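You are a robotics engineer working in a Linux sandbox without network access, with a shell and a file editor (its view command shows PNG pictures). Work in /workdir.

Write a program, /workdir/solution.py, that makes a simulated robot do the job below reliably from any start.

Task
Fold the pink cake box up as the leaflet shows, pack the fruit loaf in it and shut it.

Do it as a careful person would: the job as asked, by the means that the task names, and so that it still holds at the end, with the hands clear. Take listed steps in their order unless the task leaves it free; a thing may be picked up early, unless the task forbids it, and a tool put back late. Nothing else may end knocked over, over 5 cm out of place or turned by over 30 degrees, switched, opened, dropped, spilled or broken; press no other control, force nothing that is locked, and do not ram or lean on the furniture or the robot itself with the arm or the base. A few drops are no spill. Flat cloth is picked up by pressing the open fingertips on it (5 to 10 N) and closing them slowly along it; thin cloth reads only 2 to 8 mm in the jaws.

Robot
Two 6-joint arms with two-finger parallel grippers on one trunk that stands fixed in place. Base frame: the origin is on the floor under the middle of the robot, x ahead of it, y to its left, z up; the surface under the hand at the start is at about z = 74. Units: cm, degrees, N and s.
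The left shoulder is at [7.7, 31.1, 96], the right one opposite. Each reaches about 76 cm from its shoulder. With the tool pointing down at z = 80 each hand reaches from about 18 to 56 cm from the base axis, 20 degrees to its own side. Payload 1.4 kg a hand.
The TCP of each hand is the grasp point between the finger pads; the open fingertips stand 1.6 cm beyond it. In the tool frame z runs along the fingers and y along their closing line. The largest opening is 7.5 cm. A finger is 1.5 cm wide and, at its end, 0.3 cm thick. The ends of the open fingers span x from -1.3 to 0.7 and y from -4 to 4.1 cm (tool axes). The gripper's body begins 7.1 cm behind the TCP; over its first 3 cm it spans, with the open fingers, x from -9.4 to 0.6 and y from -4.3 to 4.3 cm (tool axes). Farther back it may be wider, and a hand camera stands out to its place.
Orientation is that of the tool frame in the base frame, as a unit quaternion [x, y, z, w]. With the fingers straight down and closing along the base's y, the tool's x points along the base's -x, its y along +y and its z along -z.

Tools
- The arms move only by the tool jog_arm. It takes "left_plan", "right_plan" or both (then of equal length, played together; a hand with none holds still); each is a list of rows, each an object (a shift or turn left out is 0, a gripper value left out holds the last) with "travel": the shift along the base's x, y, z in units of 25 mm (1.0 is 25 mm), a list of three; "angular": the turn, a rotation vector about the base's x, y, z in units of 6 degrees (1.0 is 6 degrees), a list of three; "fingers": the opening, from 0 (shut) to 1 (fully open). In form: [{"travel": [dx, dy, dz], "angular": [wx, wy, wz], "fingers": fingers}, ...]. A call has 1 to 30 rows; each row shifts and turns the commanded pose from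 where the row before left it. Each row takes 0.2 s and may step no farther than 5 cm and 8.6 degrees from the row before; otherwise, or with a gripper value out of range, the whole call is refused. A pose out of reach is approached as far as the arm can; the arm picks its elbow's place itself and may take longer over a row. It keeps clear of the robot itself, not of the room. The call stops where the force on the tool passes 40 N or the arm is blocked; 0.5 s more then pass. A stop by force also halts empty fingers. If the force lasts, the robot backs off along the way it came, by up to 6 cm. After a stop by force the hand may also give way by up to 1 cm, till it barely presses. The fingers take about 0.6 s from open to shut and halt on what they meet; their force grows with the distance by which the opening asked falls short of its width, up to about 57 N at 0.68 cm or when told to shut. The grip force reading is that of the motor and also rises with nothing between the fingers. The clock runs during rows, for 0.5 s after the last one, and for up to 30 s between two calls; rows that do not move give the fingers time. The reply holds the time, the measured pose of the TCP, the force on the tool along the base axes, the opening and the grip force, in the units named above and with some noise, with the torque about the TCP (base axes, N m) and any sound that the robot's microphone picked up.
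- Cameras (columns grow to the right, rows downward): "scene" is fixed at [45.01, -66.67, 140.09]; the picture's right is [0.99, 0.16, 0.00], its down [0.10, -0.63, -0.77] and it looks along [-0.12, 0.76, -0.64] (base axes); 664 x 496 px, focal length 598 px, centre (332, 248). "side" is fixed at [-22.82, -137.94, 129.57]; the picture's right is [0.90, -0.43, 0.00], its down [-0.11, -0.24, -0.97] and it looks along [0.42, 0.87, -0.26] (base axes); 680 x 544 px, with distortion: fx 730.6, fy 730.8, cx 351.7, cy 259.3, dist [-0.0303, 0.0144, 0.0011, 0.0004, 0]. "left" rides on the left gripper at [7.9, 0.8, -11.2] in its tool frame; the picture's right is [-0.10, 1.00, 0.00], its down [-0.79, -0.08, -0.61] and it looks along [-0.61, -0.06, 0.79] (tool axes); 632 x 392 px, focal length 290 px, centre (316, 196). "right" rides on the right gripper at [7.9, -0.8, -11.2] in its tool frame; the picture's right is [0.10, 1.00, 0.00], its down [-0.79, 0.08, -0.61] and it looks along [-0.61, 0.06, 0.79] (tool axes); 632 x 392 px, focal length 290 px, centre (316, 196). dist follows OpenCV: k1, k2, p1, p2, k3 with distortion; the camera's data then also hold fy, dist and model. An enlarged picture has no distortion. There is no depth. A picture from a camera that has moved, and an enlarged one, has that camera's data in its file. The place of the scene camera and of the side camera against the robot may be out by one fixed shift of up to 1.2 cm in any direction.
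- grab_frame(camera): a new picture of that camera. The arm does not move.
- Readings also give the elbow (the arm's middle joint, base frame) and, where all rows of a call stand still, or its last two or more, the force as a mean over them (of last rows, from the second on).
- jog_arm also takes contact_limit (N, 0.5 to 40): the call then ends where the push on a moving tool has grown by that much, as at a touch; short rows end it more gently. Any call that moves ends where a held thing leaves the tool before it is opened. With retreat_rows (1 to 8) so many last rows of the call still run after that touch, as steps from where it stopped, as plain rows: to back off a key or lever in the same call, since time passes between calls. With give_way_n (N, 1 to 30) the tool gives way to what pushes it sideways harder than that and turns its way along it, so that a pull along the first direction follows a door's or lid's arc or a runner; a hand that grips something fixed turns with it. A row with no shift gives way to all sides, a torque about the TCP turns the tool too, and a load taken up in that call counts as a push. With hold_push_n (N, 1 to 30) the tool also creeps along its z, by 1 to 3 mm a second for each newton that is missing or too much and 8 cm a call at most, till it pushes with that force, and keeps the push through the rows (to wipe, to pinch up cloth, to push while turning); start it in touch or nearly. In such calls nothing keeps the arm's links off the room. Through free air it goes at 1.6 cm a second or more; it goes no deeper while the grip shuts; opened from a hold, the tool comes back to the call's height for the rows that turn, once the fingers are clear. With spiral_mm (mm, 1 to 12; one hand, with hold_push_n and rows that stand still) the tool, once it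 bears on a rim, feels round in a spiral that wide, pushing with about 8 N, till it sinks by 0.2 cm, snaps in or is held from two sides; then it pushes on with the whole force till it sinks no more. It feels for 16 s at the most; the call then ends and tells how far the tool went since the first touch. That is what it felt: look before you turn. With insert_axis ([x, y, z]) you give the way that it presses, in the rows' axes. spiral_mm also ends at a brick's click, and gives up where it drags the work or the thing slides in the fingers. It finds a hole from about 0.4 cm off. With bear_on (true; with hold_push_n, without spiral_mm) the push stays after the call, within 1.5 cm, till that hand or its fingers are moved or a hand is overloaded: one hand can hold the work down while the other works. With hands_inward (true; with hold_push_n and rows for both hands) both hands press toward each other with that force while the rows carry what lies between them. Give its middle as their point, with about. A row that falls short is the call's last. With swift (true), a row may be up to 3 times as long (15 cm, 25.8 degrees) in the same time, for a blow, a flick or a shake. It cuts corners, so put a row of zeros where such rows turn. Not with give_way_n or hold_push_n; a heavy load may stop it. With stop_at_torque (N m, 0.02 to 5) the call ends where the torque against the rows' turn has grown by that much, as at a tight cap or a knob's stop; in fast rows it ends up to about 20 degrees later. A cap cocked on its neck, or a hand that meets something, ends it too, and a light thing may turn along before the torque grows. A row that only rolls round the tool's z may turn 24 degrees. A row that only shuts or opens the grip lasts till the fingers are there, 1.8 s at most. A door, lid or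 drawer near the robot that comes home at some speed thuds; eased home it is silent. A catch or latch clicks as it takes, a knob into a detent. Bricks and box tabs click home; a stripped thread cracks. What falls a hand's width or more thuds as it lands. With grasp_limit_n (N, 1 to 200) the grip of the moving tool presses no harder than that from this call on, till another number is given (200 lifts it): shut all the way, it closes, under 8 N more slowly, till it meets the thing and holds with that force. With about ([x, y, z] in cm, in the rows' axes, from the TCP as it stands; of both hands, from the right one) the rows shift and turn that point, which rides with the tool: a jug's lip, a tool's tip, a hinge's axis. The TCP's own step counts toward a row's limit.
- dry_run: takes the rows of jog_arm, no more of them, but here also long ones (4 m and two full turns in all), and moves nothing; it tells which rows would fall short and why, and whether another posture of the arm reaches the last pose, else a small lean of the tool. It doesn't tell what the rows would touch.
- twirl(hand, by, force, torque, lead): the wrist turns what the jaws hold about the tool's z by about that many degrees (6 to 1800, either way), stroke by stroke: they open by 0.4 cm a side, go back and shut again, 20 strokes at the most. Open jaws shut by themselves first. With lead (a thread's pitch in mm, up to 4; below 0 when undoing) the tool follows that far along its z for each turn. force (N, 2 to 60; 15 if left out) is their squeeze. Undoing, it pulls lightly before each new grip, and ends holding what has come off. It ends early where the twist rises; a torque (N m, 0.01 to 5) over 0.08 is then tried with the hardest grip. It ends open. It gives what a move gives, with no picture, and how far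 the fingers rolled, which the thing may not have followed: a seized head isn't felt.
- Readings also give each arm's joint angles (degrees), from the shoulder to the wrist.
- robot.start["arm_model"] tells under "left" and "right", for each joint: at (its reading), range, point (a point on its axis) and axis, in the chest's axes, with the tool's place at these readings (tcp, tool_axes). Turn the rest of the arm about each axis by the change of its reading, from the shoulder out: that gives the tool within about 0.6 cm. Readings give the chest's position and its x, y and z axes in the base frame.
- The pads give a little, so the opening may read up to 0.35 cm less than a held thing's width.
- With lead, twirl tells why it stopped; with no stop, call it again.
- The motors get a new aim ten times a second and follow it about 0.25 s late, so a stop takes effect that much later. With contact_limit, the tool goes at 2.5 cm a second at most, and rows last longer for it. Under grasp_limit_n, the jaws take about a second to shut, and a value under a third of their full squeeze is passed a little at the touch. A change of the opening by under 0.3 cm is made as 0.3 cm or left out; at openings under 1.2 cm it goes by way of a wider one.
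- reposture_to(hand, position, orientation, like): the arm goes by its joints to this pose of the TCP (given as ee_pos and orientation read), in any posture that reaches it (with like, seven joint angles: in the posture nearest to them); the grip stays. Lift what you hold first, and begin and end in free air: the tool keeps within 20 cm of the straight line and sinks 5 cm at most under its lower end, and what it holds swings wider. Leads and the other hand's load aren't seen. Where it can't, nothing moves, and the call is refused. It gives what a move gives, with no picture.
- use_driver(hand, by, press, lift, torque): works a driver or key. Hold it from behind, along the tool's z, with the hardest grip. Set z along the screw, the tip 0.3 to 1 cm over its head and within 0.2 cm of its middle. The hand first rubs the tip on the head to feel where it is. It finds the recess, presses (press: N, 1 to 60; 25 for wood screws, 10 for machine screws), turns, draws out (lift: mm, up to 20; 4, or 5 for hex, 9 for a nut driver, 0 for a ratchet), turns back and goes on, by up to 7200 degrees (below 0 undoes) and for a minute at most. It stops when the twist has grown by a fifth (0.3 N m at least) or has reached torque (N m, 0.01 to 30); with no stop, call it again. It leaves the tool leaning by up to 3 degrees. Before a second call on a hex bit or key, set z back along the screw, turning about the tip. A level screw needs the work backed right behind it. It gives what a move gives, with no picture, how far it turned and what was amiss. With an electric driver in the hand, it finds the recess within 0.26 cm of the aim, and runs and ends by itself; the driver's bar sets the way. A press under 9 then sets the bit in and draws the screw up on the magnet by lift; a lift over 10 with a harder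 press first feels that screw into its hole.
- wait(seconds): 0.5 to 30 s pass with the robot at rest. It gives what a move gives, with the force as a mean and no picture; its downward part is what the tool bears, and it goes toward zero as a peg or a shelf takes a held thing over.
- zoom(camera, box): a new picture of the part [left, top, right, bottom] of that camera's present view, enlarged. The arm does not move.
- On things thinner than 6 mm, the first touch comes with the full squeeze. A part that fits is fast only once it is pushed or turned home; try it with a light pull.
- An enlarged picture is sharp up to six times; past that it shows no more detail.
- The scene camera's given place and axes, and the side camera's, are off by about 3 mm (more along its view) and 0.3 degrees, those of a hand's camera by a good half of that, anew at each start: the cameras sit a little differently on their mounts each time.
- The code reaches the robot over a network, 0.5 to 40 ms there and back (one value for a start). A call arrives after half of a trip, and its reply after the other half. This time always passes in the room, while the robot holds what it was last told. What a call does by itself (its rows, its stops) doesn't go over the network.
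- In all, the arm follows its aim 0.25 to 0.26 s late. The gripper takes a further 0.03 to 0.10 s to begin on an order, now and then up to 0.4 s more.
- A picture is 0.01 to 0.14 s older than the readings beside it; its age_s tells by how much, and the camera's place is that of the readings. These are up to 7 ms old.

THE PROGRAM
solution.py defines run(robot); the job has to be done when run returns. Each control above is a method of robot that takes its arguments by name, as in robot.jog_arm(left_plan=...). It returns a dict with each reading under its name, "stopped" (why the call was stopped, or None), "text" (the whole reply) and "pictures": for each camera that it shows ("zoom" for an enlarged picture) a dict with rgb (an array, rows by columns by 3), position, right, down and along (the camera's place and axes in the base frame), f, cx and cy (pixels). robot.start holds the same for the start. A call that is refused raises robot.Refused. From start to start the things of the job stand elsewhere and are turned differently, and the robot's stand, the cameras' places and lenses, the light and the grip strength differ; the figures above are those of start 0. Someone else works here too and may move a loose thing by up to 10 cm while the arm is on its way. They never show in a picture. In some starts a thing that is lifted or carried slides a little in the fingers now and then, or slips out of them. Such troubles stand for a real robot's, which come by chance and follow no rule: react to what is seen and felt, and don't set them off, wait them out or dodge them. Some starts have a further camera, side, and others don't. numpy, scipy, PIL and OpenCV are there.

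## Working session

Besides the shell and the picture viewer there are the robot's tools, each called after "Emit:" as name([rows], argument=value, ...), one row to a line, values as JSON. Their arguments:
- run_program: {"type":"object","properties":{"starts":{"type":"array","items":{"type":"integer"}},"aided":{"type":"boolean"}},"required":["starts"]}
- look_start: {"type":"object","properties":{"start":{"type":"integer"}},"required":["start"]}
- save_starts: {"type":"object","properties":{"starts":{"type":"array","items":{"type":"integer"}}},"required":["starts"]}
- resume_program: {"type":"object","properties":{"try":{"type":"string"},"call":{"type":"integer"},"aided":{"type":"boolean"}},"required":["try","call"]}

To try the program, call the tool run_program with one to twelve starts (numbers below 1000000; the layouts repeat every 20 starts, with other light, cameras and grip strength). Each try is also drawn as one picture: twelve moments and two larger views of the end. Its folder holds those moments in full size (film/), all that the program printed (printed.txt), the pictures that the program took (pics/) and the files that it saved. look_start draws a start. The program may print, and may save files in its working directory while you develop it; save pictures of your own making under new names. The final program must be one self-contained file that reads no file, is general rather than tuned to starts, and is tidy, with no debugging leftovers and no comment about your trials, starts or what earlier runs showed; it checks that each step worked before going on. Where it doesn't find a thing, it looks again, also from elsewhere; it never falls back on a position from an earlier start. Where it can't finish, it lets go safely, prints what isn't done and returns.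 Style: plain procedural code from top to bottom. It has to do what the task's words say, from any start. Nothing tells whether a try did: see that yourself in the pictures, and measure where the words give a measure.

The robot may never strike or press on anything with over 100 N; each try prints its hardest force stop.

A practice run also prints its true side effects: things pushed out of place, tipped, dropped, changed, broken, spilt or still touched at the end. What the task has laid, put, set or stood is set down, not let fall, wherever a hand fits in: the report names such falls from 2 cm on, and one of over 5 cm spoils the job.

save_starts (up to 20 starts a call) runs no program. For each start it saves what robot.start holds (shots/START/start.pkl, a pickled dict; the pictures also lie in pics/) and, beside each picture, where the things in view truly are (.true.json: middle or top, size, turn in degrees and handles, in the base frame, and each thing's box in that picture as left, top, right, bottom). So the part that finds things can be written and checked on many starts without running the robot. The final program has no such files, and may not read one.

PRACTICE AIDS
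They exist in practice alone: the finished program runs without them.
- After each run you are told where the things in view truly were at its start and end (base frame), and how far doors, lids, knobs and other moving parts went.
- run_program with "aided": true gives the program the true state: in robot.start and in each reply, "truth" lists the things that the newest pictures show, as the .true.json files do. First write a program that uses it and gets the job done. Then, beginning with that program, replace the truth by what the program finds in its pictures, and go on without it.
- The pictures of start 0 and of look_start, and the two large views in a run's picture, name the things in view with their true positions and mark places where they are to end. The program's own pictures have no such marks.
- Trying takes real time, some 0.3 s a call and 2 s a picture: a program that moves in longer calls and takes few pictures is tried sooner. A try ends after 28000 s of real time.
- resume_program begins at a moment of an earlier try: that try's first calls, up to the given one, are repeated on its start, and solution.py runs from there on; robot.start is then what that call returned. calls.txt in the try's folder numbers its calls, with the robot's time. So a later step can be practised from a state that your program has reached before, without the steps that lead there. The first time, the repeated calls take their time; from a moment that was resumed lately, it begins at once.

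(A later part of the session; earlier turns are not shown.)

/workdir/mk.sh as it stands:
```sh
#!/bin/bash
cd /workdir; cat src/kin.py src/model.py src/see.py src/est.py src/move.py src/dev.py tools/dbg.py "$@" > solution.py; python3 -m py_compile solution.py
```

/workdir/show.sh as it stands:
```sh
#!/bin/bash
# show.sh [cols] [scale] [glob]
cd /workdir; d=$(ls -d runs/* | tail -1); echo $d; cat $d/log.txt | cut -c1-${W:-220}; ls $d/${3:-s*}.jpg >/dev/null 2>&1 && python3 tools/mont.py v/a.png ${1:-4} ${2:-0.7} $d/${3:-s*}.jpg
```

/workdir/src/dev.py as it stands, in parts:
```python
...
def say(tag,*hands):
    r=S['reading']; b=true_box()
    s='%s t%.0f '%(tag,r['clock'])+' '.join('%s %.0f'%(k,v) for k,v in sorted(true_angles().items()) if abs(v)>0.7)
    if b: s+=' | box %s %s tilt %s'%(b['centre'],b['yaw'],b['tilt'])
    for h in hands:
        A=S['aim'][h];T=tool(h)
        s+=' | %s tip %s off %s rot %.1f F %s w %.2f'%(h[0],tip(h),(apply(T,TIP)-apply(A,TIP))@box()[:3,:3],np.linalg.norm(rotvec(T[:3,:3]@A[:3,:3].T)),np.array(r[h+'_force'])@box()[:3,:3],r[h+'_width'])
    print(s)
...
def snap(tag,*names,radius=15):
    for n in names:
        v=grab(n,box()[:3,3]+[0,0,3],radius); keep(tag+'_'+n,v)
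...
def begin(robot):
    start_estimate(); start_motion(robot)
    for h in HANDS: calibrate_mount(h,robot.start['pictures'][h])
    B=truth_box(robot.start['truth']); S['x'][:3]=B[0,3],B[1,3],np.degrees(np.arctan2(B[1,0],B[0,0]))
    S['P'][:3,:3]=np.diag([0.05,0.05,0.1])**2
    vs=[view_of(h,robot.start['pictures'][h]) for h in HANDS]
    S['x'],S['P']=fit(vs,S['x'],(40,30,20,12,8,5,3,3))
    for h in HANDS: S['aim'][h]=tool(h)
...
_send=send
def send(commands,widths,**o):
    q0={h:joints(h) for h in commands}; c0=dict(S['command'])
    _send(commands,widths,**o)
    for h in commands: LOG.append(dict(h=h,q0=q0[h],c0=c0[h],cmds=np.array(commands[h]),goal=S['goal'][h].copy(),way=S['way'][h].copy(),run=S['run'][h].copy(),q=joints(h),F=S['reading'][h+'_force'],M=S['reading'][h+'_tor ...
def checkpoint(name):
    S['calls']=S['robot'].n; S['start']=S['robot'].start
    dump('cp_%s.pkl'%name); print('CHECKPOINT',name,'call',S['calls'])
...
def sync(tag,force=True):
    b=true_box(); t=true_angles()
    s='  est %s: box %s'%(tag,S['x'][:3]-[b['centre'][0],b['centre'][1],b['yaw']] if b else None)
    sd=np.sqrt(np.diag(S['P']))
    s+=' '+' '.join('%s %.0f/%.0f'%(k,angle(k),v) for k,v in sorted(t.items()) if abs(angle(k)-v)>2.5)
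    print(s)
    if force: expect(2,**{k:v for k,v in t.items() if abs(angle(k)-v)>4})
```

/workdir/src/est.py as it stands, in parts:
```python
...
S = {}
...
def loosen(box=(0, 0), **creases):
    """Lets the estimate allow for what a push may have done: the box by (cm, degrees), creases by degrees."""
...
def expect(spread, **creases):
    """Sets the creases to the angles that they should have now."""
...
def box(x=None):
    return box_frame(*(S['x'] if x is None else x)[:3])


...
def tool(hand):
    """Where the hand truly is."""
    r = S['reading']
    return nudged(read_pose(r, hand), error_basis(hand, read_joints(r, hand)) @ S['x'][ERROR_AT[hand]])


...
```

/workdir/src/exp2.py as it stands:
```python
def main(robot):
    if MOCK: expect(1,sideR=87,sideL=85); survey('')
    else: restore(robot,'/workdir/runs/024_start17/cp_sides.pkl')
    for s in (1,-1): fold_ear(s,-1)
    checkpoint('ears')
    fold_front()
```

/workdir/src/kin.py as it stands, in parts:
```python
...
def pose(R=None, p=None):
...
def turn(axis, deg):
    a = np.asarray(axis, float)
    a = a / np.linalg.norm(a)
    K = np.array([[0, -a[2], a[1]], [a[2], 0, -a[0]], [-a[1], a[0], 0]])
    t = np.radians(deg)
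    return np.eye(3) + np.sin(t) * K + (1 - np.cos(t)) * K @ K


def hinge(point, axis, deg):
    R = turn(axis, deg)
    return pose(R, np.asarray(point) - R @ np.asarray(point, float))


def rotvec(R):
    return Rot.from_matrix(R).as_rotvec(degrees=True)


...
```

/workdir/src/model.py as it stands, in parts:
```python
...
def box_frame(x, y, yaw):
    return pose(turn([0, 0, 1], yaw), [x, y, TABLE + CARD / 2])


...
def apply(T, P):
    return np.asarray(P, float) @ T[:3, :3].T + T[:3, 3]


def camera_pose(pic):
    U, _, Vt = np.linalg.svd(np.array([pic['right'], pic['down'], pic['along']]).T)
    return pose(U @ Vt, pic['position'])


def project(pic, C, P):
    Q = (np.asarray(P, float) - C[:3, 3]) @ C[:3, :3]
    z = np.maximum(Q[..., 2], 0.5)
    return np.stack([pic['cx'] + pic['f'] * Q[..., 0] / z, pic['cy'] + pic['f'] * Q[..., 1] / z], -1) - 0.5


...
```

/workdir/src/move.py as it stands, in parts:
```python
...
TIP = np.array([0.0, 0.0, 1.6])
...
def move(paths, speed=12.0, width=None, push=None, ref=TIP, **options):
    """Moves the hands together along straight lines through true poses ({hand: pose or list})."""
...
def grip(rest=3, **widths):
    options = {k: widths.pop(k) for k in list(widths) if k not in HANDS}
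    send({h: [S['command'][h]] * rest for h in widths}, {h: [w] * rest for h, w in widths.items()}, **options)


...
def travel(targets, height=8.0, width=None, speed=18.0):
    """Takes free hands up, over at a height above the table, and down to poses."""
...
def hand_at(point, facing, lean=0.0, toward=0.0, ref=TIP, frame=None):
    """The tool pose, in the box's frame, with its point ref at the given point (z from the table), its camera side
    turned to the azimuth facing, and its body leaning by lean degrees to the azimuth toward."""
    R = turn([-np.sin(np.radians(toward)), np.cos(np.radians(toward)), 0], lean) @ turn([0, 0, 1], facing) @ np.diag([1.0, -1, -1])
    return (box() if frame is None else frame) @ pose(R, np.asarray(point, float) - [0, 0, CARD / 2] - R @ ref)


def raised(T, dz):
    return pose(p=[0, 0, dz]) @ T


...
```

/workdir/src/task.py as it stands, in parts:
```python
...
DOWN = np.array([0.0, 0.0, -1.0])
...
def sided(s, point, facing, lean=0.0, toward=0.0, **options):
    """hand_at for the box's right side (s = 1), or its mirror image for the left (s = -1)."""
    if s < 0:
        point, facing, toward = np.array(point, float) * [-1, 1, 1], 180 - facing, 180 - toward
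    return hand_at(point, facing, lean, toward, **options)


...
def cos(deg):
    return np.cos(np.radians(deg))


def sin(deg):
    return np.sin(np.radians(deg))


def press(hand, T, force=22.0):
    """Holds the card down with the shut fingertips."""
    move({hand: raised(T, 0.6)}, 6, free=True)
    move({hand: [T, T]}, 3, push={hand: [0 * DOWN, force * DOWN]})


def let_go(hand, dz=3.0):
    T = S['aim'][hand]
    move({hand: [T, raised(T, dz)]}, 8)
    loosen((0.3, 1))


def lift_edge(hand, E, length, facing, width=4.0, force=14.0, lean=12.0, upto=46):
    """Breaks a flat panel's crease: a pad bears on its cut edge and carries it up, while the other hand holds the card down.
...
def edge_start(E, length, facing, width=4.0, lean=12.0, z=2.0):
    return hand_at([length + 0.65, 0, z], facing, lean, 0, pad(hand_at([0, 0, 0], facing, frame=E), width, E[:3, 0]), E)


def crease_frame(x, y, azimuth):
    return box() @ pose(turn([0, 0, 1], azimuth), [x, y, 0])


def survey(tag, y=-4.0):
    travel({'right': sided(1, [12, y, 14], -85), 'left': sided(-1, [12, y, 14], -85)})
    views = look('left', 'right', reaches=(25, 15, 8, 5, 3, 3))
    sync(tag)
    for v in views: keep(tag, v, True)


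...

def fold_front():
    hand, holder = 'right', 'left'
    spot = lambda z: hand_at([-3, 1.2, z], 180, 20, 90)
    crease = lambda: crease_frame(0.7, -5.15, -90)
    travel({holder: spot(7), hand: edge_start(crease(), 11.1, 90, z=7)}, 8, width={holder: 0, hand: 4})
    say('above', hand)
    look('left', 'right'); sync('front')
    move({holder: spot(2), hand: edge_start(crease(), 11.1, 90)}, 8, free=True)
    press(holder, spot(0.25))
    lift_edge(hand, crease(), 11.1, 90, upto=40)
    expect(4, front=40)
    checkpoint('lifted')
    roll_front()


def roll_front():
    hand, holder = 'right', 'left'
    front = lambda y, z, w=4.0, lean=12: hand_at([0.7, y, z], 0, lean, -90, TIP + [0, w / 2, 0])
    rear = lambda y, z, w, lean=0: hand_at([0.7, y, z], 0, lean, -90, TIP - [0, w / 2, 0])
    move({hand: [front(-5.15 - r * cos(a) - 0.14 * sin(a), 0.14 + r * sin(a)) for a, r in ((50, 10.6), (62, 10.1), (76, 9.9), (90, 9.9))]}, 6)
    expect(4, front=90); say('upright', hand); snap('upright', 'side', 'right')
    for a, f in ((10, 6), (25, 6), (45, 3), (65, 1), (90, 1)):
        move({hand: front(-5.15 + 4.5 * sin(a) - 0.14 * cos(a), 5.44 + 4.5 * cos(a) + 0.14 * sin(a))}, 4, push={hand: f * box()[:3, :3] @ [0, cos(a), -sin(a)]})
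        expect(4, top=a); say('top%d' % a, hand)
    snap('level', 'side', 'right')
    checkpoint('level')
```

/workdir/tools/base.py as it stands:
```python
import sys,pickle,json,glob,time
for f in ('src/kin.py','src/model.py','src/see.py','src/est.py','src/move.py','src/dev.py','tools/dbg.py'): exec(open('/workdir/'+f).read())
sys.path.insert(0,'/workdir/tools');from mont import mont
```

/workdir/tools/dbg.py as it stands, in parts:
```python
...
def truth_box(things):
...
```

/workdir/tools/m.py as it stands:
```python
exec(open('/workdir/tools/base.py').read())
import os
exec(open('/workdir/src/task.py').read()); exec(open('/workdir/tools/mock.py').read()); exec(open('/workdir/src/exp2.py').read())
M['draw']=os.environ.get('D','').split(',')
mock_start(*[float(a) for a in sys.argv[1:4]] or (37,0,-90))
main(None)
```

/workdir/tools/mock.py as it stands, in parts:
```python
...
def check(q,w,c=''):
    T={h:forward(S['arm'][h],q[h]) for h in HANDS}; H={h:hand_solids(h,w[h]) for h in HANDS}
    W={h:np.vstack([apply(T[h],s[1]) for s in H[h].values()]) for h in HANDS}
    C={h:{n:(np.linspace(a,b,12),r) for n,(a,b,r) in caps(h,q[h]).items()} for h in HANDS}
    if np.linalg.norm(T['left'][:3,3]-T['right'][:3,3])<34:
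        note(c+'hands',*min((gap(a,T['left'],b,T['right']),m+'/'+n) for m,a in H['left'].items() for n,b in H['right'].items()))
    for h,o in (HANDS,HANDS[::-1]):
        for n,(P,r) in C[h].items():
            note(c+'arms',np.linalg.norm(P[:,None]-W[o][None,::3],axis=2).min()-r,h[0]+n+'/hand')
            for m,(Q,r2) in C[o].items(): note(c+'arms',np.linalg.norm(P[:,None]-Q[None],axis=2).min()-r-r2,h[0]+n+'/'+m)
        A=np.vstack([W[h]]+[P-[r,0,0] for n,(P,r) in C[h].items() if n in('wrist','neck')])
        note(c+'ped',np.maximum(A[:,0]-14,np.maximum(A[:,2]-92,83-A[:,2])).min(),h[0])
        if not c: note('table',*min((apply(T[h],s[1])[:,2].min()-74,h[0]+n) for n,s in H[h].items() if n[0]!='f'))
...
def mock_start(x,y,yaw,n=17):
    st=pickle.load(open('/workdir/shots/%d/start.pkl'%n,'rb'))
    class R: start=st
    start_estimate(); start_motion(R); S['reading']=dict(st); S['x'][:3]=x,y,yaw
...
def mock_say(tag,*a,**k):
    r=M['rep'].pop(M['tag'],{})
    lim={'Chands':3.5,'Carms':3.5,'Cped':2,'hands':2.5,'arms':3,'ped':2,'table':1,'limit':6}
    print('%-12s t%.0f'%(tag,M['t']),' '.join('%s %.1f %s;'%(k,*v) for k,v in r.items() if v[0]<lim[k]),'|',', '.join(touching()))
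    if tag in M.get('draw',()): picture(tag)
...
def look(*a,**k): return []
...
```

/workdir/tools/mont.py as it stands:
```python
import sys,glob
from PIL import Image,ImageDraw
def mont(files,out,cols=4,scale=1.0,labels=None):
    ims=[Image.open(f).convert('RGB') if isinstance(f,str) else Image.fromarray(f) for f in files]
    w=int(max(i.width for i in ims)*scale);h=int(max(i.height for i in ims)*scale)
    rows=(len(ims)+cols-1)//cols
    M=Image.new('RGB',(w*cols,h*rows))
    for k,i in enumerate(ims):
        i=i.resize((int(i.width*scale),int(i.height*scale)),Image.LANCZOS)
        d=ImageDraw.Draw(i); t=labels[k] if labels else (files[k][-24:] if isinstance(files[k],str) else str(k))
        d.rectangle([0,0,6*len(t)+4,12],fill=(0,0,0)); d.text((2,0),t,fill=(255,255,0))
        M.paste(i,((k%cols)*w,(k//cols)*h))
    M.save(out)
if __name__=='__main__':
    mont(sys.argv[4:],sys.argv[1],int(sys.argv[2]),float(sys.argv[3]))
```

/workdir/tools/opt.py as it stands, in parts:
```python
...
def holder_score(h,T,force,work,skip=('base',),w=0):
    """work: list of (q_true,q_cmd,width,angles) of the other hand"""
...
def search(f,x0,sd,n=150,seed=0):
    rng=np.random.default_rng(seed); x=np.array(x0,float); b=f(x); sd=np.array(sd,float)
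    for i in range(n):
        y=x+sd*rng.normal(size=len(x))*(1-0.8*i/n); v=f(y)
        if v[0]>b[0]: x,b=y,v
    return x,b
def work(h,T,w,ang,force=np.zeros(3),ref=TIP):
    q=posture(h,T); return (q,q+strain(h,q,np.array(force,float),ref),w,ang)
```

```bash
cd /workdir; cat > /tmp/o2.py <<'EOF'
exec(open('/workdir/tools/opt.py').read())
mock_start(37,0,-90)
def front(y,z,w,lean,pitch,X=4.8):
    return hand_at([X, y, z], 0, np.hypot(lean,pitch), np.degrees(np.arctan2(-lean,pitch)), TIP + [0, w / 2, 0])
base=dict(sideR=90,sideL=88,fearR=90,fearL=90,front=90)
for wl,pitch in ((10,0),(10,15),(20,20)):
  W=[work('right',front(-5.15 + 4.8 * sin(a), 5.44 + 4.8 * cos(a),w,wl,pitch),w,dict(base,top=a),f*box()[:3,:3]@[0,cos(a+20),-sin(a+20)]) for a,f,w in((20,7,0),(45,3,0),(80,3,0))]
  for x0 in ([-4,3,250,13,170],[-3,3,220,20,130]):
    f=lambda x: holder_score('left',hand_at([x[0],x[1],0.25],*x[2:]),22*DOWN,W,skip=('base','back')) if x[1]<3.6 and x[0]>-6.5 else (-9,'')
    print(wl,pitch,'   ',search(f,x0,[.7,.7,15,4,20],120,0))
EOF
python3 /tmp/o2.py
```

```text
10 0     (array([ -3.22,   3.17, 262.96,  19.33, 139.28]), (np.float64(1.816531096664777), 'handscam/u-1'))
10 0     (array([ -3.43,   3.54, 210.13,  24.82, 149.87]), (np.float64(1.1446660520852092), 'bearL'))
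10 15     (array([ -3.5 ,   3.57, 232.3 ,  20.01, 123.15]), (np.float64(2.473052553314983), 'bearL'))
10 15     (array([ -3.74,   3.46, 207.83,  17.66, 138.99]), (np.float64(2.4837964131387587), 'handsrail/u-1'))
20 20     (array([ -2.99,   3.45, 257.97,  15.19, 144.43]), (np.float64(3.3099362333422437), 'handsrail/f-1'))
20 20     (array([ -3.29,   3.59, 214.87,  15.59, 129.78]), (np.float64(3.48619298257237), 'bearL'))
```

```bash
cd /workdir; python3 - <<'EOF'
s=open('/workdir/src/task.py').read()
s=s[:s.index("def fold_front():")]+'''def fold_front():
    hand, holder = 'right', 'left'
    spot = lambda z: hand_at([-3.2, 3.3, z], 240, 16, 138)
    crease = lambda: crease_frame(4.6, -5.15, -90)
    travel({holder: spot(7), hand: edge_start(crease(), 11.4, 90, z=7)}, 8, width={holder: 0, hand: 4})
    say('above', hand)
    look('left', 'right'); sync('front')
    move({holder: spot(2), hand: edge_start(crease(), 11.4, 90)}, 8, free=True)
    press(holder, spot(0.25), 24)
    lift_edge(hand, crease(), 11.4, 90, upto=36)
    expect(4, front=36)
    checkpoint('lifted')
    roll_front()


def roll_front():
    hand, holder = 'right', 'left'

    def at(y, z, finger, lean, pitch):
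        return hand_at([4.6, y, z], 0, np.hypot(lean, pitch), np.degrees(np.arctan2(-lean, pitch)), TIP + [0, finger / 2, 0])
    move({hand: [at(-5.15 - r * cos(a) - 0.14 * sin(a), 0.14 + r * sin(a), 4, 12, p)
                 for a, r, p in ((50, 10.9, 0), (62, 10.4, 5), (76, 10.2, 10), (88, 10.2, 15))]}, 6)
    expect(4, front=90); say('upright', hand); snap('upright', 'side', 'right')
    for a, f, w in ((10, 6, 4), (25, 6, 4), (45, 3, 3.5), (65, 1, 2.5), (90, 1, 0)):
        move({hand: at(-5.15 + 4.7 * sin(a) - 0.14 * cos(a), 5.44 + 4.7 * cos(a) + 0.14 * sin(a), w, 20, 20)}, 4, width={hand: w},
             push={hand: f * box()[:3, :3] @ [0, cos(a + 15), -sin(a + 15)]})
        expect(4, top=a); say('top%d' % a, hand)
    snap('level', 'side', 'right')
    checkpoint('level')
    let_go(holder, 7)
    move({holder: sided(-1, [13, 0, 12], -90)}, free=True)
    move({hand: at(-0.6, 5.9, 0, 0, 5)}, 4)
    move({hand: at(-0.6, 5.9, -7.4, 0, 5)}, 4, width={hand: 7.4})
    say('open', hand)
    for a, f, w in ((5, 5, 7.4), (20, 7, 7), (40, 3, 5.5), (60, 1, 3.7), (75, 1, 2.4), (90, 0, 1.0)):
        move({hand: at(-4.47 + 3.9 * cos(a) + 0.14 * sin(a), 5.44 - 3.9 * sin(a) + 0.14 * cos(a), -w, 0, 5)}, 3, width={hand: w},
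             push={hand: f * DOWN})
        expect(4, inner=a); say('inner%d' % a, hand)
        if a in (40, 75): snap('inner', 'side', 'right')
    grip(6, **{hand: 0})
    say('squeezed', hand)
    grip(4, **{hand: 3})
    move({hand: raised(S['aim'][hand], 7)}, 6)
    loosen((0.5, 3))
    say('front')
    survey('front')
'''
open('/workdir/src/task.py','w').write(s)
s=open('/workdir/src/dev.py').read()
s=s.replace("    _send(commands,widths,**o)\n","    _send(commands,widths,**o)\n    for k in S['reading']:\n        if 'sound' in k or 'heard' in k or 'microph' in k: print('  SOUND',k,S['reading'][k])\n")
open('/workdir/src/dev.py','w').write(s)
EOF
D=upright,top90 python3 tools/m.py 37.4 1.9 -100 | tail -22; ./mk.sh src/task.py src/exp2.py
```

```text
turned       t59  | lf+1/sideL 0.0, lf+1/fearL -0.1, rf-1/back -0.1, ru-1/bearR 0.2
fearL        t73  | 
above        t81 ped 1.1 r; | 
down         t88 ped 1.0 r; Cped 1.0 r; | lf+1/base -0.1
in           t89 ped 1.2 r; Cped 1.7 r; | lf+1/base -0.1, rf+1/inner -0.0
up           t95 ped 1.7 r; Carms 1.8 lfore/wrist; | lf+1/base -0.1
off          t96 Carms 2.2 lfore/wrist; | lf+1/base -0.1
upright      t99 arms 2.7 lfore/wrist; Carms 1.7 lfore/wrist; | lf+1/base -0.1
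top10        t100 Carms 2.4 lfore/hand; | lf+1/base -0.1, rf+1/inner -0.1
top25        t101 Carms 2.6 lfore/hand; | lf+1/base -0.1, rf+1/inner -0.1
top45        t102 Carms 2.8 lfore/hand; | lf+1/base -0.1, rf+1/inner -0.1
top65        t103 Carms 3.3 lfore/hand; | lf+1/base -0.1, rf+1/inner -0.1
top90        t105  | lf+1/base -0.1, rf+1/inner -0.1
open         t113 hands 1.2 rail/rail; Chands 3.0 rail/u-1; | rf-1/inner 0.3
inner5       t114  | rf-1/inner -0.0
inner20      t115  | rf-1/inner -0.0
inner40      t116  | rf-1/inner -0.0
inner60      t118  | rf-1/inner -0.1
inner75      t118  | rf-1/inner 0.0
inner90      t119  | rf+1/front 0.0, rf-1/top 0.1, rf-1/inner -0.0, rf+1/fearR 0.2
squeezed     t119  | rf+1/front -0.4, rf-1/top -0.4, rf-1/inner -0.5, rf+1/fearR -0.3
front        t121  | 
```

Emit:
resume_program(try="024_start17", call=48, aided=true)

```text
start 17: the program ran to its end; ended at 209 s after 55 calls; force stops 0; side effects: cake box is still touched; picture: runs/025_start17/film.png
truly, at the start (base frame, cm): pink cake box middle [37.4, 1.9, 74.1], turned -100.0 degrees; fruit loaf middle [40.1, -21.6, 75.5], turned -105.0 degrees; pink cake box inside top [37.5, 1.9, 74.3], turned -100.0 degrees; pink cake box right side middle [35.6, -8.2, 74.1], turned to -0.0 degrees (shut 90.0, open 0.0); pink cake box right back ear middle [43.2, -9.6, 74.1], turned to 0.0 degrees (shut 90.0, open 0.0); pink cake box right front ear middle [27.9, -6.8, 74.1], turned to -0.0 degrees (shut 90.0, open 0.0); pink cake box right lid wing middle [50.9, -9.6, 74.1], turned to 0.0 degrees (shut 90.0, open 0.0); cake box leaflet middle [65.9, 44.6, 87.3], turned -92.0 degrees; pink cake box back wall middle [45.1, 0.5, 74.1], turned to -0.0 degrees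 (shut 90.0, open 0.0); pink cake box front wall middle [29.7, 3.3, 74.1], turned to -0.0 degrees (shut 90.0, open 0.0); pink cake box lid middle [52.3, -0.7, 74.1], turned to -0.0 degrees (shut 90.0, open 0.0); pink cake box wall top middle [26.7, 3.8, 74.1], turned to -0.0 degrees (shut 90.0, open 0.0); pink cake box inner wall middle [23.8, 4.4, 74.1], turned to -0.0 degrees (shut 90.0, open 0.0); pink cake box lid flap middle [59.0, -1.9, 74.1], turned to -0.0 degrees (shut 90.0, open 0.0); pink cake box left front ear middle [31.6, 13.4, 74.1], turned to -0.0 degrees (shut 90.0, open 0.0); pink cake box left side middle [39.2, 12.1, 74.1], turned to -0.0 degrees (shut 90.0, open 0.0)
truly, at the end (base frame, cm): pink cake box middle [37.2, 2.0, 74.1], turned -99.0 degrees; fruit loaf middle [40.1, -21.6, 75.5], turned -105.0 degrees; pink cake box inside top [37.3, 2.0, 74.3], turned -99.0 degrees; pink cake box right front ear middle [31.6, -2.0, 76.9], turned to 88.5 degrees (shut 90.0, open 0.0); pink cake box left side middle [38.4, 9.8, 76.8], turned to 85.5 degrees (shut 90.0, open 0.0); pink cake box back wall middle [44.9, 0.8, 74.1], turned to 0.0 degrees (shut 90.0, open 0.0); pink cake box left back ear middle [46.1, 9.0, 76.8], turned to -6.9 degrees (shut 90.0, open 0.0); pink cake box front wall middle [29.4, 3.2, 74.2], turned to 0.0 degrees (shut 90.0, open 0.0); pink cake box wall top middle [26.5, 3.7, 74.2], turned to 0.0 degrees (shut 90.0, open 0.0); pink cake box inner wall middle [23.6, 4.1, 74.2], turned to -0.0 degrees (shut 90.0, open 0.0); pink cake box left front ear middle [33.1, 7.7, 77.0], turned to 88.0 degrees (shut 90.0, open 0.0); pink cake box right side middle [36.0, -5.7, 76.8], turned to 87.1 degrees (shut 90.0, open 0.0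); pink cake box lid middle [52.1, -0.3, 74.2], turned to 0.0 degrees (shut 90.0, open 0.0); pink cake box right back ear middle [43.5, -7.4, 76.8], turned to -11.5 degrees (shut 90.0, open 0.0); pink cake box left lid wing middle [53.7, 8.6, 74.2], turned to 0.0 degrees (shut 90.0, open 0.0); pink cake box right lid wing middle [51.0, -9.2, 74.2], turned to 0.0 degrees (shut 90.0, open 0.0)
truly, parts that move: pink cake box right side turns from 90 (shut) to 0 (open) degrees: -0 at the start, -0 to 145.5 on the way, 87.1 at the end; pink cake box right back ear turns from 90 (shut) to 0 (open) degrees: 0 at the start, -25.8 to 0 on the way, -11.5 at the end; pink cake box right front ear turns from 90 (shut) to 0 (open) degrees: -0 at the start, -25.8 to 149.2 on the way, 88.5 at the end; pink cake box right lid wing turns from 90 (shut) to 0 (open) degrees: 0 at the start, 0 to 0 on the way, 0 at the end; pink cake box back wall turns from 90 (shut) to 0 (open) degrees: -0 at the start, -0 to 1.2 on the way, 0 at the end; pink cake box front wall turns from 90 (shut) to 0 (open) degrees: -0 at the start, -0.3 to 0.2 on the way, 0 at the end; pink cake box lid turns from 90 (shut) to 0 (open) degrees: -0 at the start, -0 to 0.1 on the way, 0 at the end; pink cake box wall top turns from 90 (shut) to 0 (open) degrees: -0 at the start, -0 to 0.2 on the way, 0 at the end
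```

```bash
cd /workdir; W=230 ./show.sh 4 0.65
```

```text
runs/025_start17
above 30 t118 bearL -7 bearR -12 fearL -7 fearR -12 sideL 85 sideR 87 | box [37.4, 2.0, 74.2] -100.0 tilt 0 | r tip [ 7.83 -8.39  7.33] off [ 0.18  0.13 -0.17] rot 0.4 F [0.78 1.35 2.5 ] w 7.49
  est ear: box [ 0.07 -0.03  0.08] 
round t123 bearL -7 bearR -12 fearL -7 fearR -12 sideL 85 sideR 87 | box [37.4, 2.0, 74.1] -100.0 tilt 0 | r tip [ 7.73 -8.42  3.35] off [ 0.08  0.1  -0.05] rot 0.5 F [-0.51  0.62  2.6 ] w 7.49
gripped t126 back 1 bearL -7 bearR -12 fearL -7 fearR 30 sideL 85 sideR 90 | box [37.4, 2.0, 74.2] -100.0 tilt 1 | r tip [ 5.82 -8.06  3.42] off [ 0.02 -0.04  0.02] rot 0.4 F [ 4.79 -1.29  1.  ] w 0.19
turned t131 bearL -7 bearR -12 fearL -7 fearR 149 sideL 85 sideR 89 | box [37.4, 2.0, 74.1] -100.0 tilt 0 | r tip [ 5.81 -1.91  3.14] off [ 0.01 -0.29 -0.26] rot 1.2 F [ 3.63 -1.6   0.8 ] w 0.19
fearR t148 bearL -7 bearR -12 fearL -7 fearR 88 sideL 85 sideR 87 | box [37.4, 2.1, 74.2] -100.0 tilt 0
  est fearR: box [ 0.2  -0.07 -0.13] 
above 48 t158 bearL -7 bearR -12 fearL -7 fearR 88 sideL 85 sideR 87 | box [37.4, 2.1, 74.2] -100.0 tilt 0 | l tip [-7.78 -8.52  7.3 ] off [-0.13 -0.   -0.2 ] rot 0.3 F [-1.01  0.53  2.3 ] w 7.49
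  est ear: box [ 0.19 -0.07 -0.17] 
round t164 bearL -7 bearR -12 fearL -7 fearR 88 sideL 85 sideR 87 | box [37.4, 2.1, 74.1] -100.0 tilt 0 | l tip [-7.8  -8.7   3.19] off [-0.15 -0.18 -0.21] rot 0.6 F [-1.21  0.49  1.5 ] w 7.49
gripped t167 back 1 bearL -7 bearR -12 fearL 48 fearR 88 sideL 89 sideR 87 | box [37.4, 2.1, 74.3] -100.0 tilt 1 | l tip [-4.68 -7.61  3.34] off [ 0.22 -0.32 -0.06] rot 1.3 F [-2.09 -1.39 -0.1 ] w 0.19
turned t172 bearL -7 bearR -12 fearL 148 fearR 88 sideL 88 sideR 87 | box [37.2, 2.0, 74.1] -99.0 tilt 0 | l tip [-5.46 -1.44  3.17] off [ 0.34  0.18 -0.23] rot 0.8 F [ 1.16  8.84 -3.3 ] w 0.21
fearL t188 bearL -7 bearR -12 fearL 88 fearR 88 sideL 86 sideR 87 | box [37.2, 2.0, 74.2] -99.0 tilt 0
  est fearL: box [0.01 0.18 0.47] 
CHECKPOINT ears call 92
above t199 bearL -7 bearR -12 fearL 88 fearR 88 sideL 86 sideR 87 | box [37.2, 2.0, 74.2] -99.0 tilt 0 | r tip [  4.61 -15.31   7.29] off [ 0.01 -0.07 -0.13] rot 0.2 F [0.08 0.11 1.3 ] w 4.00
  est front: box [-0.01  0.14  0.37] 
down t205 bearL -7 bearR -12 fearL 88 fearR 88 sideL 86 sideR 87 | box [37.2, 2.0, 74.1] -99.0 tilt 0 | r tip [  4.5  -14.51   0.89] off [-0.1   0.73  0.47] rot 2.4 F [0.27 1.56 9.1 ] w 3.97
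in t207 bearL -7 bearR -12 fearL 88 fearR 88 sideL 86 sideR 87 | box [37.2, 2.0, 74.1] -99.0 tilt 0 | r tip [ 3.89 -7.96  2.05] off [-0.71  6.64  1.63] rot 14.4 F [ 3.3  -1.72  1.5 ] w 4.00

    ~~~~~~~~~~^^
  File "solution.py", line 899, in fold_front
    lift_edge(hand, crease(), 11.4, 90, upto=36)
    ~~~~~~~~~^^^^^^^^^^^^^^^^^^^^^^^^^^^^^^^^^^^
  File "solution.py", line 812, in lift_edge
    move({hand: path}, 1.5, push={hand: forces}, ref=ref)
    ~~~~^^^^^^^^^^^^^^^^^^^^^^^^^^^^^^^^^^^^^^^^^^^^^^^^^
  File "solution.py", line 584, in move
    follow(goals, widths, strains, **options)
    ~~~~~~^^^^^^^^^^^^^^^^^^^^^^^^^^^^^^^^^^^
  File "solution.py", line 553, in follow
    send(commands, widths, **options)
    ~~~~^^^^^^^^^^^^^^^^^^^^^^^^^^^^^
  File "solution.py", line 709, in send
    _send(commands,widths,**o)
    ~~~~~^^^^^^^^^^^^^^^^^^^^^
  File "solution.py", line 532, in send
    raise Failed(trouble)
<run_path>.Failed: right hand out of reach, approached as far as the arm can: row 6 (row 6: the arm would meet the other arm; short by 0.3 cm and 0.0 degrees)
```

View /workdir/v/a.png

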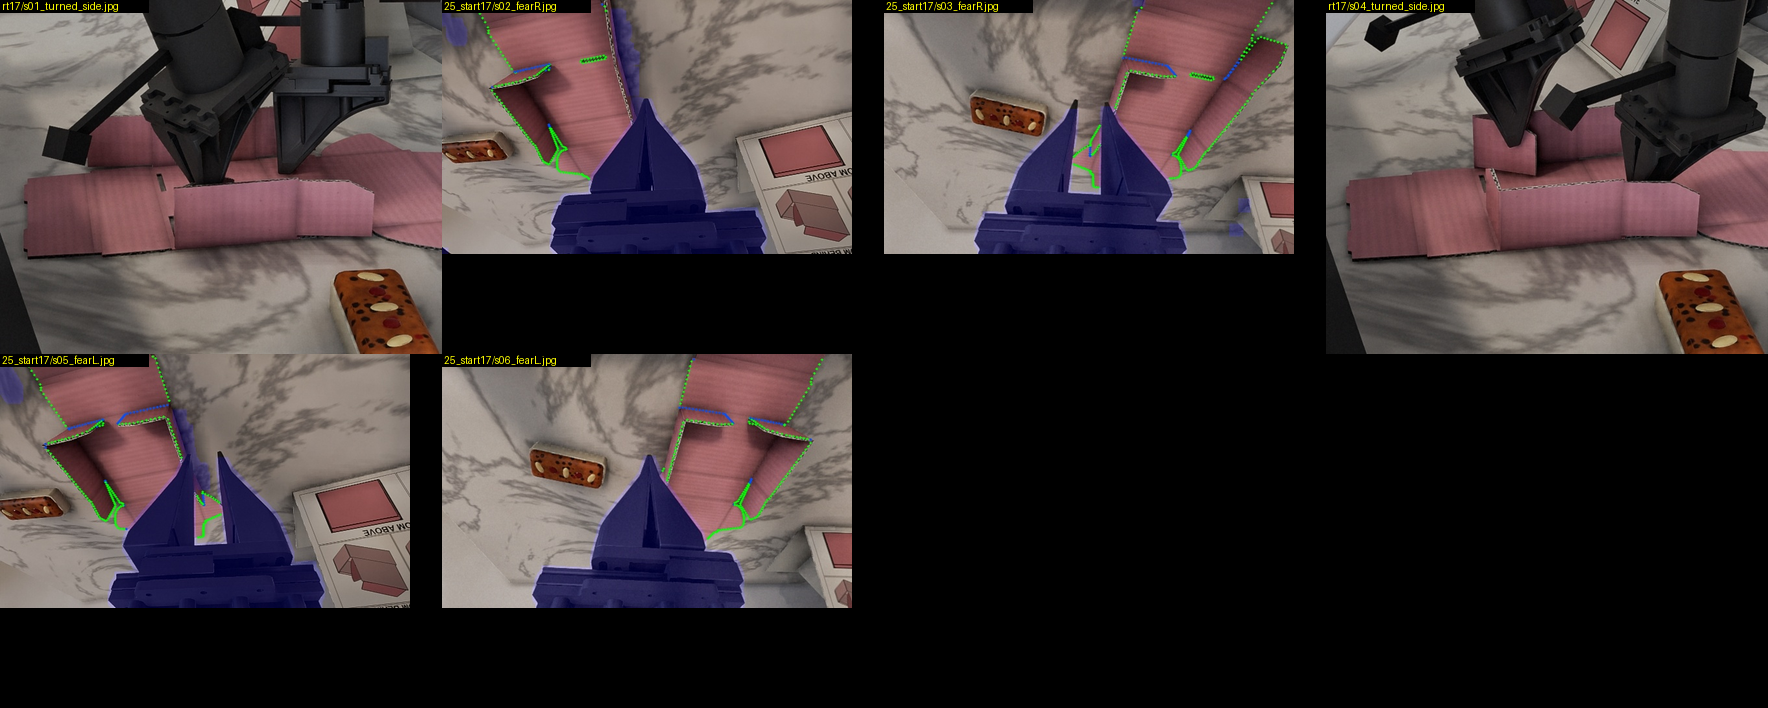

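```bash
cd /workdir
python3 - <<'EOF'
exec(open('/workdir/tools/base.py').read())
L=pickle.load(open('/workdir/runs/025_start17/moves.pkl','rb'))
S.update(pickle.load(open('/workdir/runs/025_start17/cp_ears.pkl','rb')))
for l in L[-8:]:
    if l['h']=='right':
        print('goal',l['goal'],'q-goal',l['q']-l['goal'],'cmd-goal',l['cmds'][-1]-l['goal'],l['way'])
EOF
```

```text
goal [ 68.59  31.2  101.44  48.32 102.52 -19.15] q-goal [ 0.15  0.24 -0.01 -0.04  0.1   0.05] cmd-goal [ 0.44  1.34  0.95 -1.48  0.96 -0.82] [ 1.  1.  1. -1.  1. -1.]
goal [ 68.67  36.84 105.25  38.52 102.78 -19.06] q-goal [-0.02 -0.28  0.23 -0.68  2.58 -0.02] cmd-goal [ 0.44  1.34  0.95 -1.48  0.96  0.97] [ 1.  1.  1. -1.  1.  1.]
goal [ 68.67  39.62 106.03  34.94 102.78 -19.05] q-goal [ 0.03 -0.49 -0.03 -0.17  2.33  0.03] cmd-goal [ 0.44  2.21  1.35 -2.65 -1.91  1.22] [ 1.  1.  1. -1. -1.  1.]
goal [ 67.72  39.82 105.65  34.91 102.75 -20.03] q-goal [-3.27  0.12 -0.81 -5.75 13.15 -3.75] cmd-goal [-3.42  1.48 -1.89 -7.12 13.82 -4.36] [-1.  1. -1. -1.  1. -1.]
```

```bash
cd /workdir; ls runs/025_start17/film; cat > /tmp/p.py <<'EOF'
exec(open('/workdir/tools/base.py').read())
ims=[]
for n in (17,0):
  st=pickle.load(open('/workdir/shots/%d/start.pkl'%n,'rb'))
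  row=[]
  for c in ('scene','side'):
    if c not in st['pictures']: continue
    p=st['pictures'][c]; im=(255*(p['rgb']/255.)**0.6).astype(np.uint8).copy(); C=camera_pose(p)
    for (x,z,col) in ((14,90,(255,0,0)),(14,84,(0,255,0)),(14,87,(0,0,255))):
        for y in range(-60,61,5):
            u=project(p,C,np.array([x,y,z],float)); cv2.circle(im,tuple(np.int32(u.round())),2,col,-1)
    row.append(cv2.resize(im,(800,620)))
  ims.append(np.hstack(row))
cv2.imwrite('v/a.png',np.vstack(ims)[:,:,::-1])
EOF
python3 /tmp/p.py
```

```text
00_0s.png
01_11s.png
02_22s.png
03_54s.png
04_66s.png
05_78s.png
06_107s.png
07_123s.png
08_140s.png
09_166s.png
10_192s.png
11_209s.png
```

View /workdir/v/a.png

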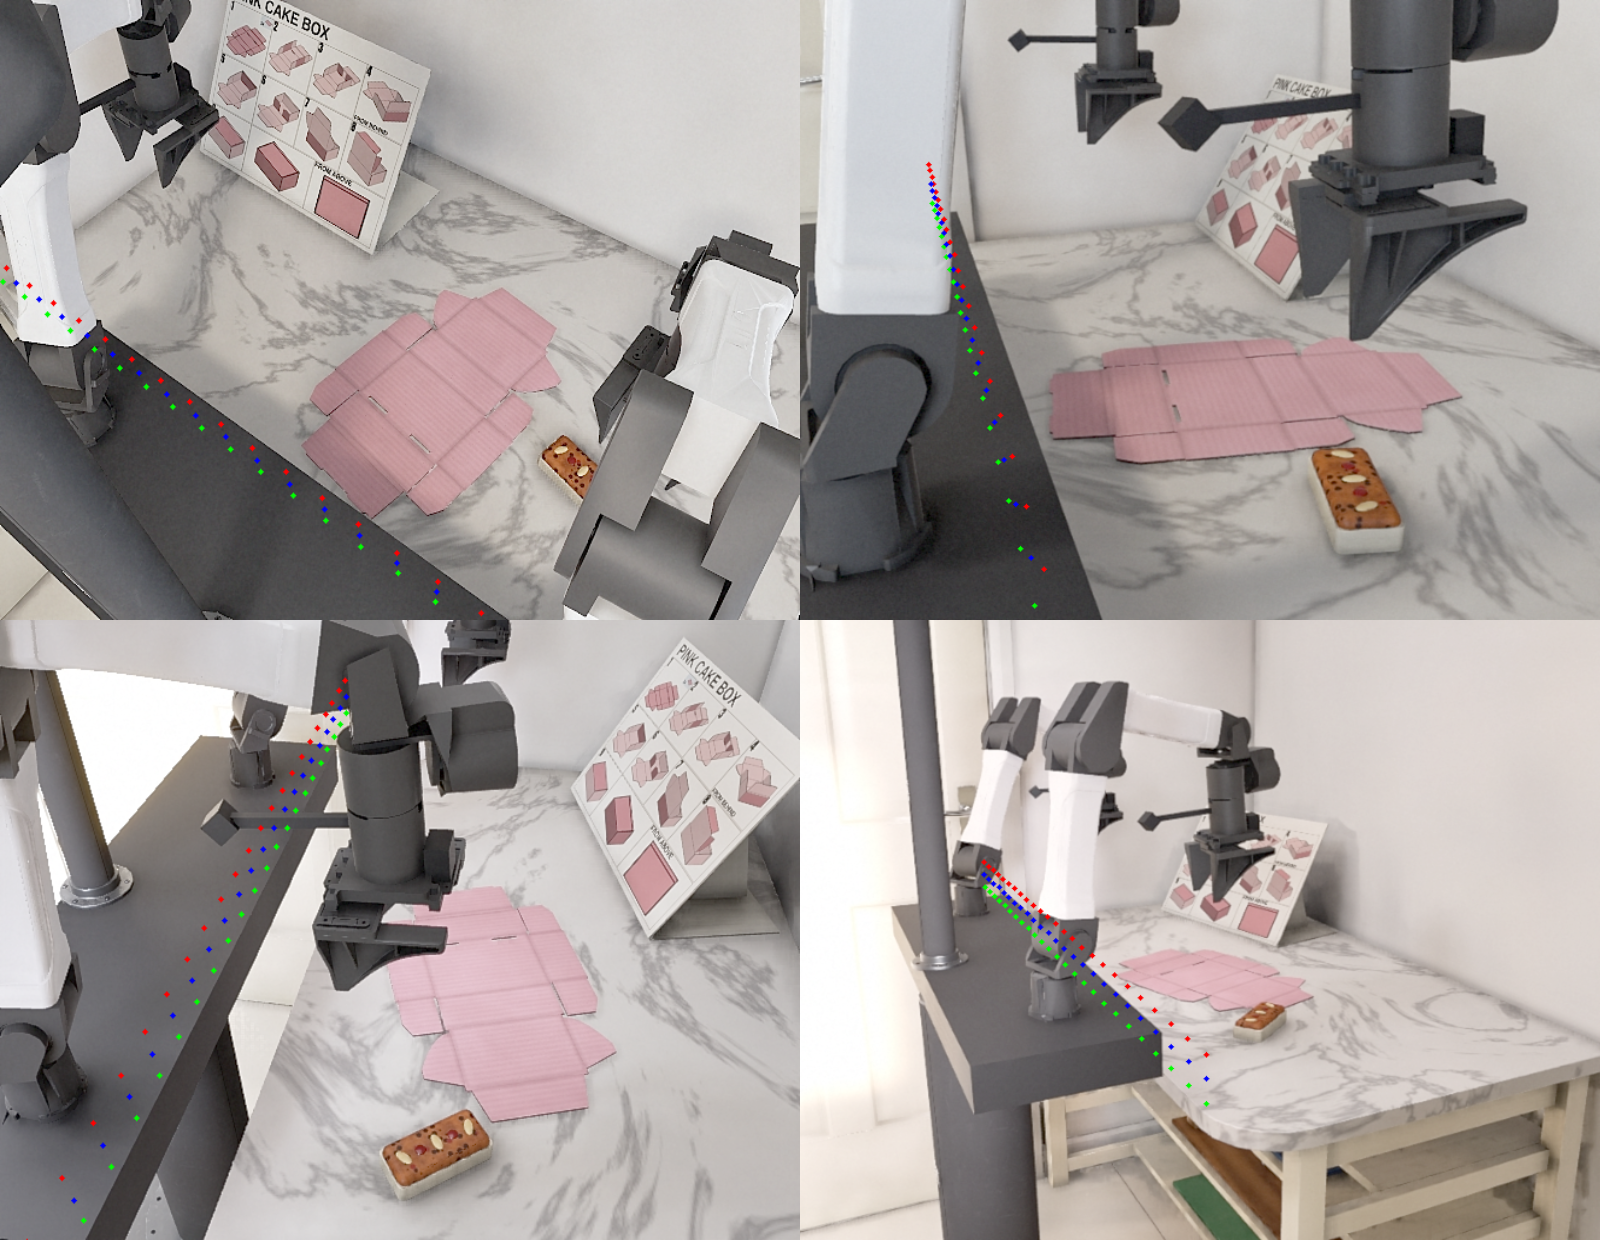

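```bash
cd /workdir; cat > /tmp/p.py <<'EOF'
exec(open('/workdir/tools/base.py').read())
def ray(n,c,u,v):
    p=pickle.load(open('/workdir/shots/%d/start.pkl'%n,'rb'))['pictures'][c]; h,w=p['rgb'].shape[:2]; C=camera_pose(p)
    return C[:3,3],C[:3,:3]@[(u*w/800-p['cx'])/p['f'],(v*h/620-p['cy'])/p['f'],1]
for n,c,u,v in ((17,'scene',130,346),(17,'scene',505,618),(17,'side',156,212),(17,'side',300,618),(0,'scene',85,600),(0,'scene',310,150),(0,'scene',125,600),(0,'side',362,410),(0,'side',362,452)):
    o,d=ray(n,c,u,v); print(n,c,[(z,(o+d*(z-o[2])/d[2])[:2]) for z in (84,88,90)])
EOF
python3 /tmp/p.py
```

```text
17 scene [(84, array([17.06, 36.53])), (88, array([15.81, 33.35])), (90, array([15.18, 31.76]))]
17 scene [(84, array([ 16.88, -21.84])), (88, array([ 15.63, -22.03])), (90, array([ 15.01, -22.12]))]
17 side [(84, array([16.78, 52.94])), (88, array([15.92, 36.21])), (90, array([15.49, 27.85]))]
17 side [(84, array([ 16.85, -37.  ])), (88, array([ 15.98, -41.55])), (90, array([ 15.55, -43.82]))]
0 scene [(84, array([ 14.06, -39.94])), (88, array([ 16.27, -41.85])), (90, array([ 17.37, -42.8 ]))]
0 scene [(84, array([12.86, 37.41])), (88, array([15.15, 29.99])), (90, array([16.3 , 26.28]))]
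0 scene [(84, array([ 17.35, -39.4 ])), (88, array([ 19.32, -41.34])), (90, array([ 20.3 , -42.32]))]
0 side [(84, array([ 17.63, -38.18])), (88, array([ 14.08, -46.94])), (90, array([ 12.3 , -51.32]))]
0 side [(84, array([ 12.59, -50.37])), (88, array([  9.49, -58.06])), (90, array([  7.93, -61.9 ]))]
```

```bash
cd /workdir; sed -i 's/np.maximum(A\[:,0\]-14,np.maximum(A\[:,2\]-92,83-A\[:,2\]))/np.maximum(A[:,0]-16,np.maximum(A[:,2]-88,82-A[:,2]))/; s/'"'Cped':2,/'Cped':2.5,/; s/'ped':2,/'ped':3,/" tools/mock.py; cat > /tmp/p.py <<'EOF'
exec(open('/workdir/tools/base.py').read())
for n in range(20):
    T={}
    for f in glob.glob('shots/%d/pics/*.true.json'%n):
        for t in json.load(open(f))['things']: T[t['name']]=t
    l=T.get('cake box leaflet'); lo=T.get('fruit loaf'); b=T['pink cake box']
    o=[k for k in T if 'pink' not in k and k not in('cake box leaflet','fruit loaf')]
    s='%d box %s %s loaf %s %s'%(n,b['centre'][:2],b['yaw'],lo and lo['centre'][:2],lo and lo['yaw'])
    if l:
        R=turn([0,0,1],l['yaw'])[:2,:2]; d=np.abs((np.array([38,0])-l['centre'][:2])@R)-np.array(l['size'][:2])/2
        c=np.array([[a*l['size'][0]/2,b*l['size'][1]/2] for a in(1,-1) for b in (1,-1)])@R.T+l['centre'][:2]
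        s+=' leaflet %s %s dist %.0f xmin %.0f ymin %.0f'%(l['centre'][:2],l['yaw'],np.linalg.norm(d.clip(0)),*c.min(0))
    print(s,o)
EOF
python3 /tmp/p.py
```

```text
0 box [44.7, 6.9] -161.0 loaf [41.9, -23.2] -143.0 leaflet [71.5, 38.3] -76.0 dist 33 xmin 57 ymin 16 []
1 box [25.1, 16.9] -28.0 loaf [30.1, -7.5] -37.0 []
2 box [42.2, 16.2] -52.0 loaf [34.4, -3.3] -133.0 []
3 box [32.2, 19.6] -97.0 loaf [32.7, -8.4] 124.0 []
4 box [46.2, 22.1] 177.0 loaf [47.2, -13.1] -115.0 []
5 box [46.1, 16.9] -83.0 loaf [52.4, -9.3] -76.0 []
6 box [38.0, 15.2] -89.0 loaf [38.8, -6.1] -116.0 []
7 box [41.9, 6.2] -88.0 loaf [43.1, -11.9] 178.0 []
8 box [31.9, 8.3] -175.0 loaf [30.1, -27.4] 171.0 []
9 box [38.6, 9.2] 171.0 loaf [41.7, -29.3] -64.0 []
10 box [42.2, 12.1] -116.0 loaf [39.1, -9.3] -171.0 []
11 box [35.8, 15.4] -114.0 loaf [37.1, -12.5] -129.0 []
12 box [33.1, 9.8] -123.0 loaf [35.7, -21.8] -139.0 []
13 box [40.8, 23.2] 28.0 loaf [42.0, -4.2] -97.0 []
14 box [36.1, 15.7] -2.0 loaf [31.9, -8.1] 22.0 []
15 box [30.6, 15.3] -166.0 loaf [34.6, -16.1] -110.0 []
16 box [28.7, 17.2] -23.0 loaf [34.6, -8.3] -3.0 []
17 box [37.4, 1.9] -100.0 loaf [40.1, -21.6] -105.0 leaflet [65.9, 44.6] -92.0 dist 30 xmin 56 ymin 23 []
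18 box [41.0, 21.3] 1.0 loaf [41.2, -5.2] 126.0 []
19 box [37.2, 20.6] -104.0 loaf [34.6, -2.6] 161.0 []
```

```bash
cd /workdir; cat > src/exp3.py <<'EOF'
def tb(): 
    B=truth_box(S['reading']['truth']); return np.array([B[0,3],B[1,3],np.degrees(np.arctan2(B[1,0],B[0,0]))])
def drag(Ts,D,f,ff,tag,w=0):
    travel({h:raised(T,2) for h,T in Ts.items()},width={h:w for h in Ts},height=4)
    move({h:[T,T] for h,T in Ts.items()},3,push={h:[0*DOWN,f*DOWN] for h in Ts})
    b0=tb(); t0={h:tool(h) for h in Ts}
    n=6; P={h:[D(t)@T for t in np.arange(1,n+1)/n] for h,T in Ts.items()}
    F={}
    for h in Ts:
        d=np.diff([apply(T,TIP) for T in [Ts[h]]+P[h]],axis=0); F[h]=f*DOWN+ff*d/np.maximum(np.linalg.norm(d,axis=1),0.3)[:,None]
    move(P,5,push=F)
    b1=tb(); B=box_frame(*b1)@np.linalg.inv(box_frame(*b0))
    print(tag,'box moved',b1-b0)
    for h in Ts:
        print('   ',h,'tip moved',apply(tool(h),TIP)-apply(t0[h],TIP),'card there',apply(B,apply(t0[h],TIP))-apply(t0[h],TIP),'lag',apply(tool(h),TIP)-apply(S['aim'][h],TIP),'rot',rotvec(tool(h)[:3,:3]@t0[h][:3,:3].T))
    move({h:[S['aim'][h],raised(S['aim'][h],3)] for h in Ts},8)
    print('    after lift',tb()-b1); S['x'][:3]=tb()
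def main(robot):
    begin(robot); survey('first')
    sh=lambda x,y: (lambda t: pose(p=[x*t,y*t,0]))
    ro=lambda a,c: (lambda t: hinge(c,[0,0,1],a*t))
    drag({'left':hand_at([0,0,0.28],-90)},sh(0,6),5,2,'closed 5N')
    drag({'left':hand_at([0,0,0.28],-90)},sh(0,-6),10,5,'closed 10N')
    drag({'left':hand_at([0,0,0.28],-90)},sh(-4,0),6,3,'open',7.4)
    drag({'left':hand_at([0,0,0.28],-90)},ro(30,box()[:3,3]),8,0,'open turn',7.4)
    drag({'left':hand_at([-11,0,0.28],-90),'right':hand_at([11,0,0.28],-90)},ro(-20,box()[:3,3]),6,3,'two turn')
    drag({'left':hand_at([-11,0,0.28],-90),'right':hand_at([11,0,0.28],-90)},sh(4,-2),6,3,'two shift')
EOF
./mk.sh src/task.py src/exp3.py
```

```text
(no output)
```

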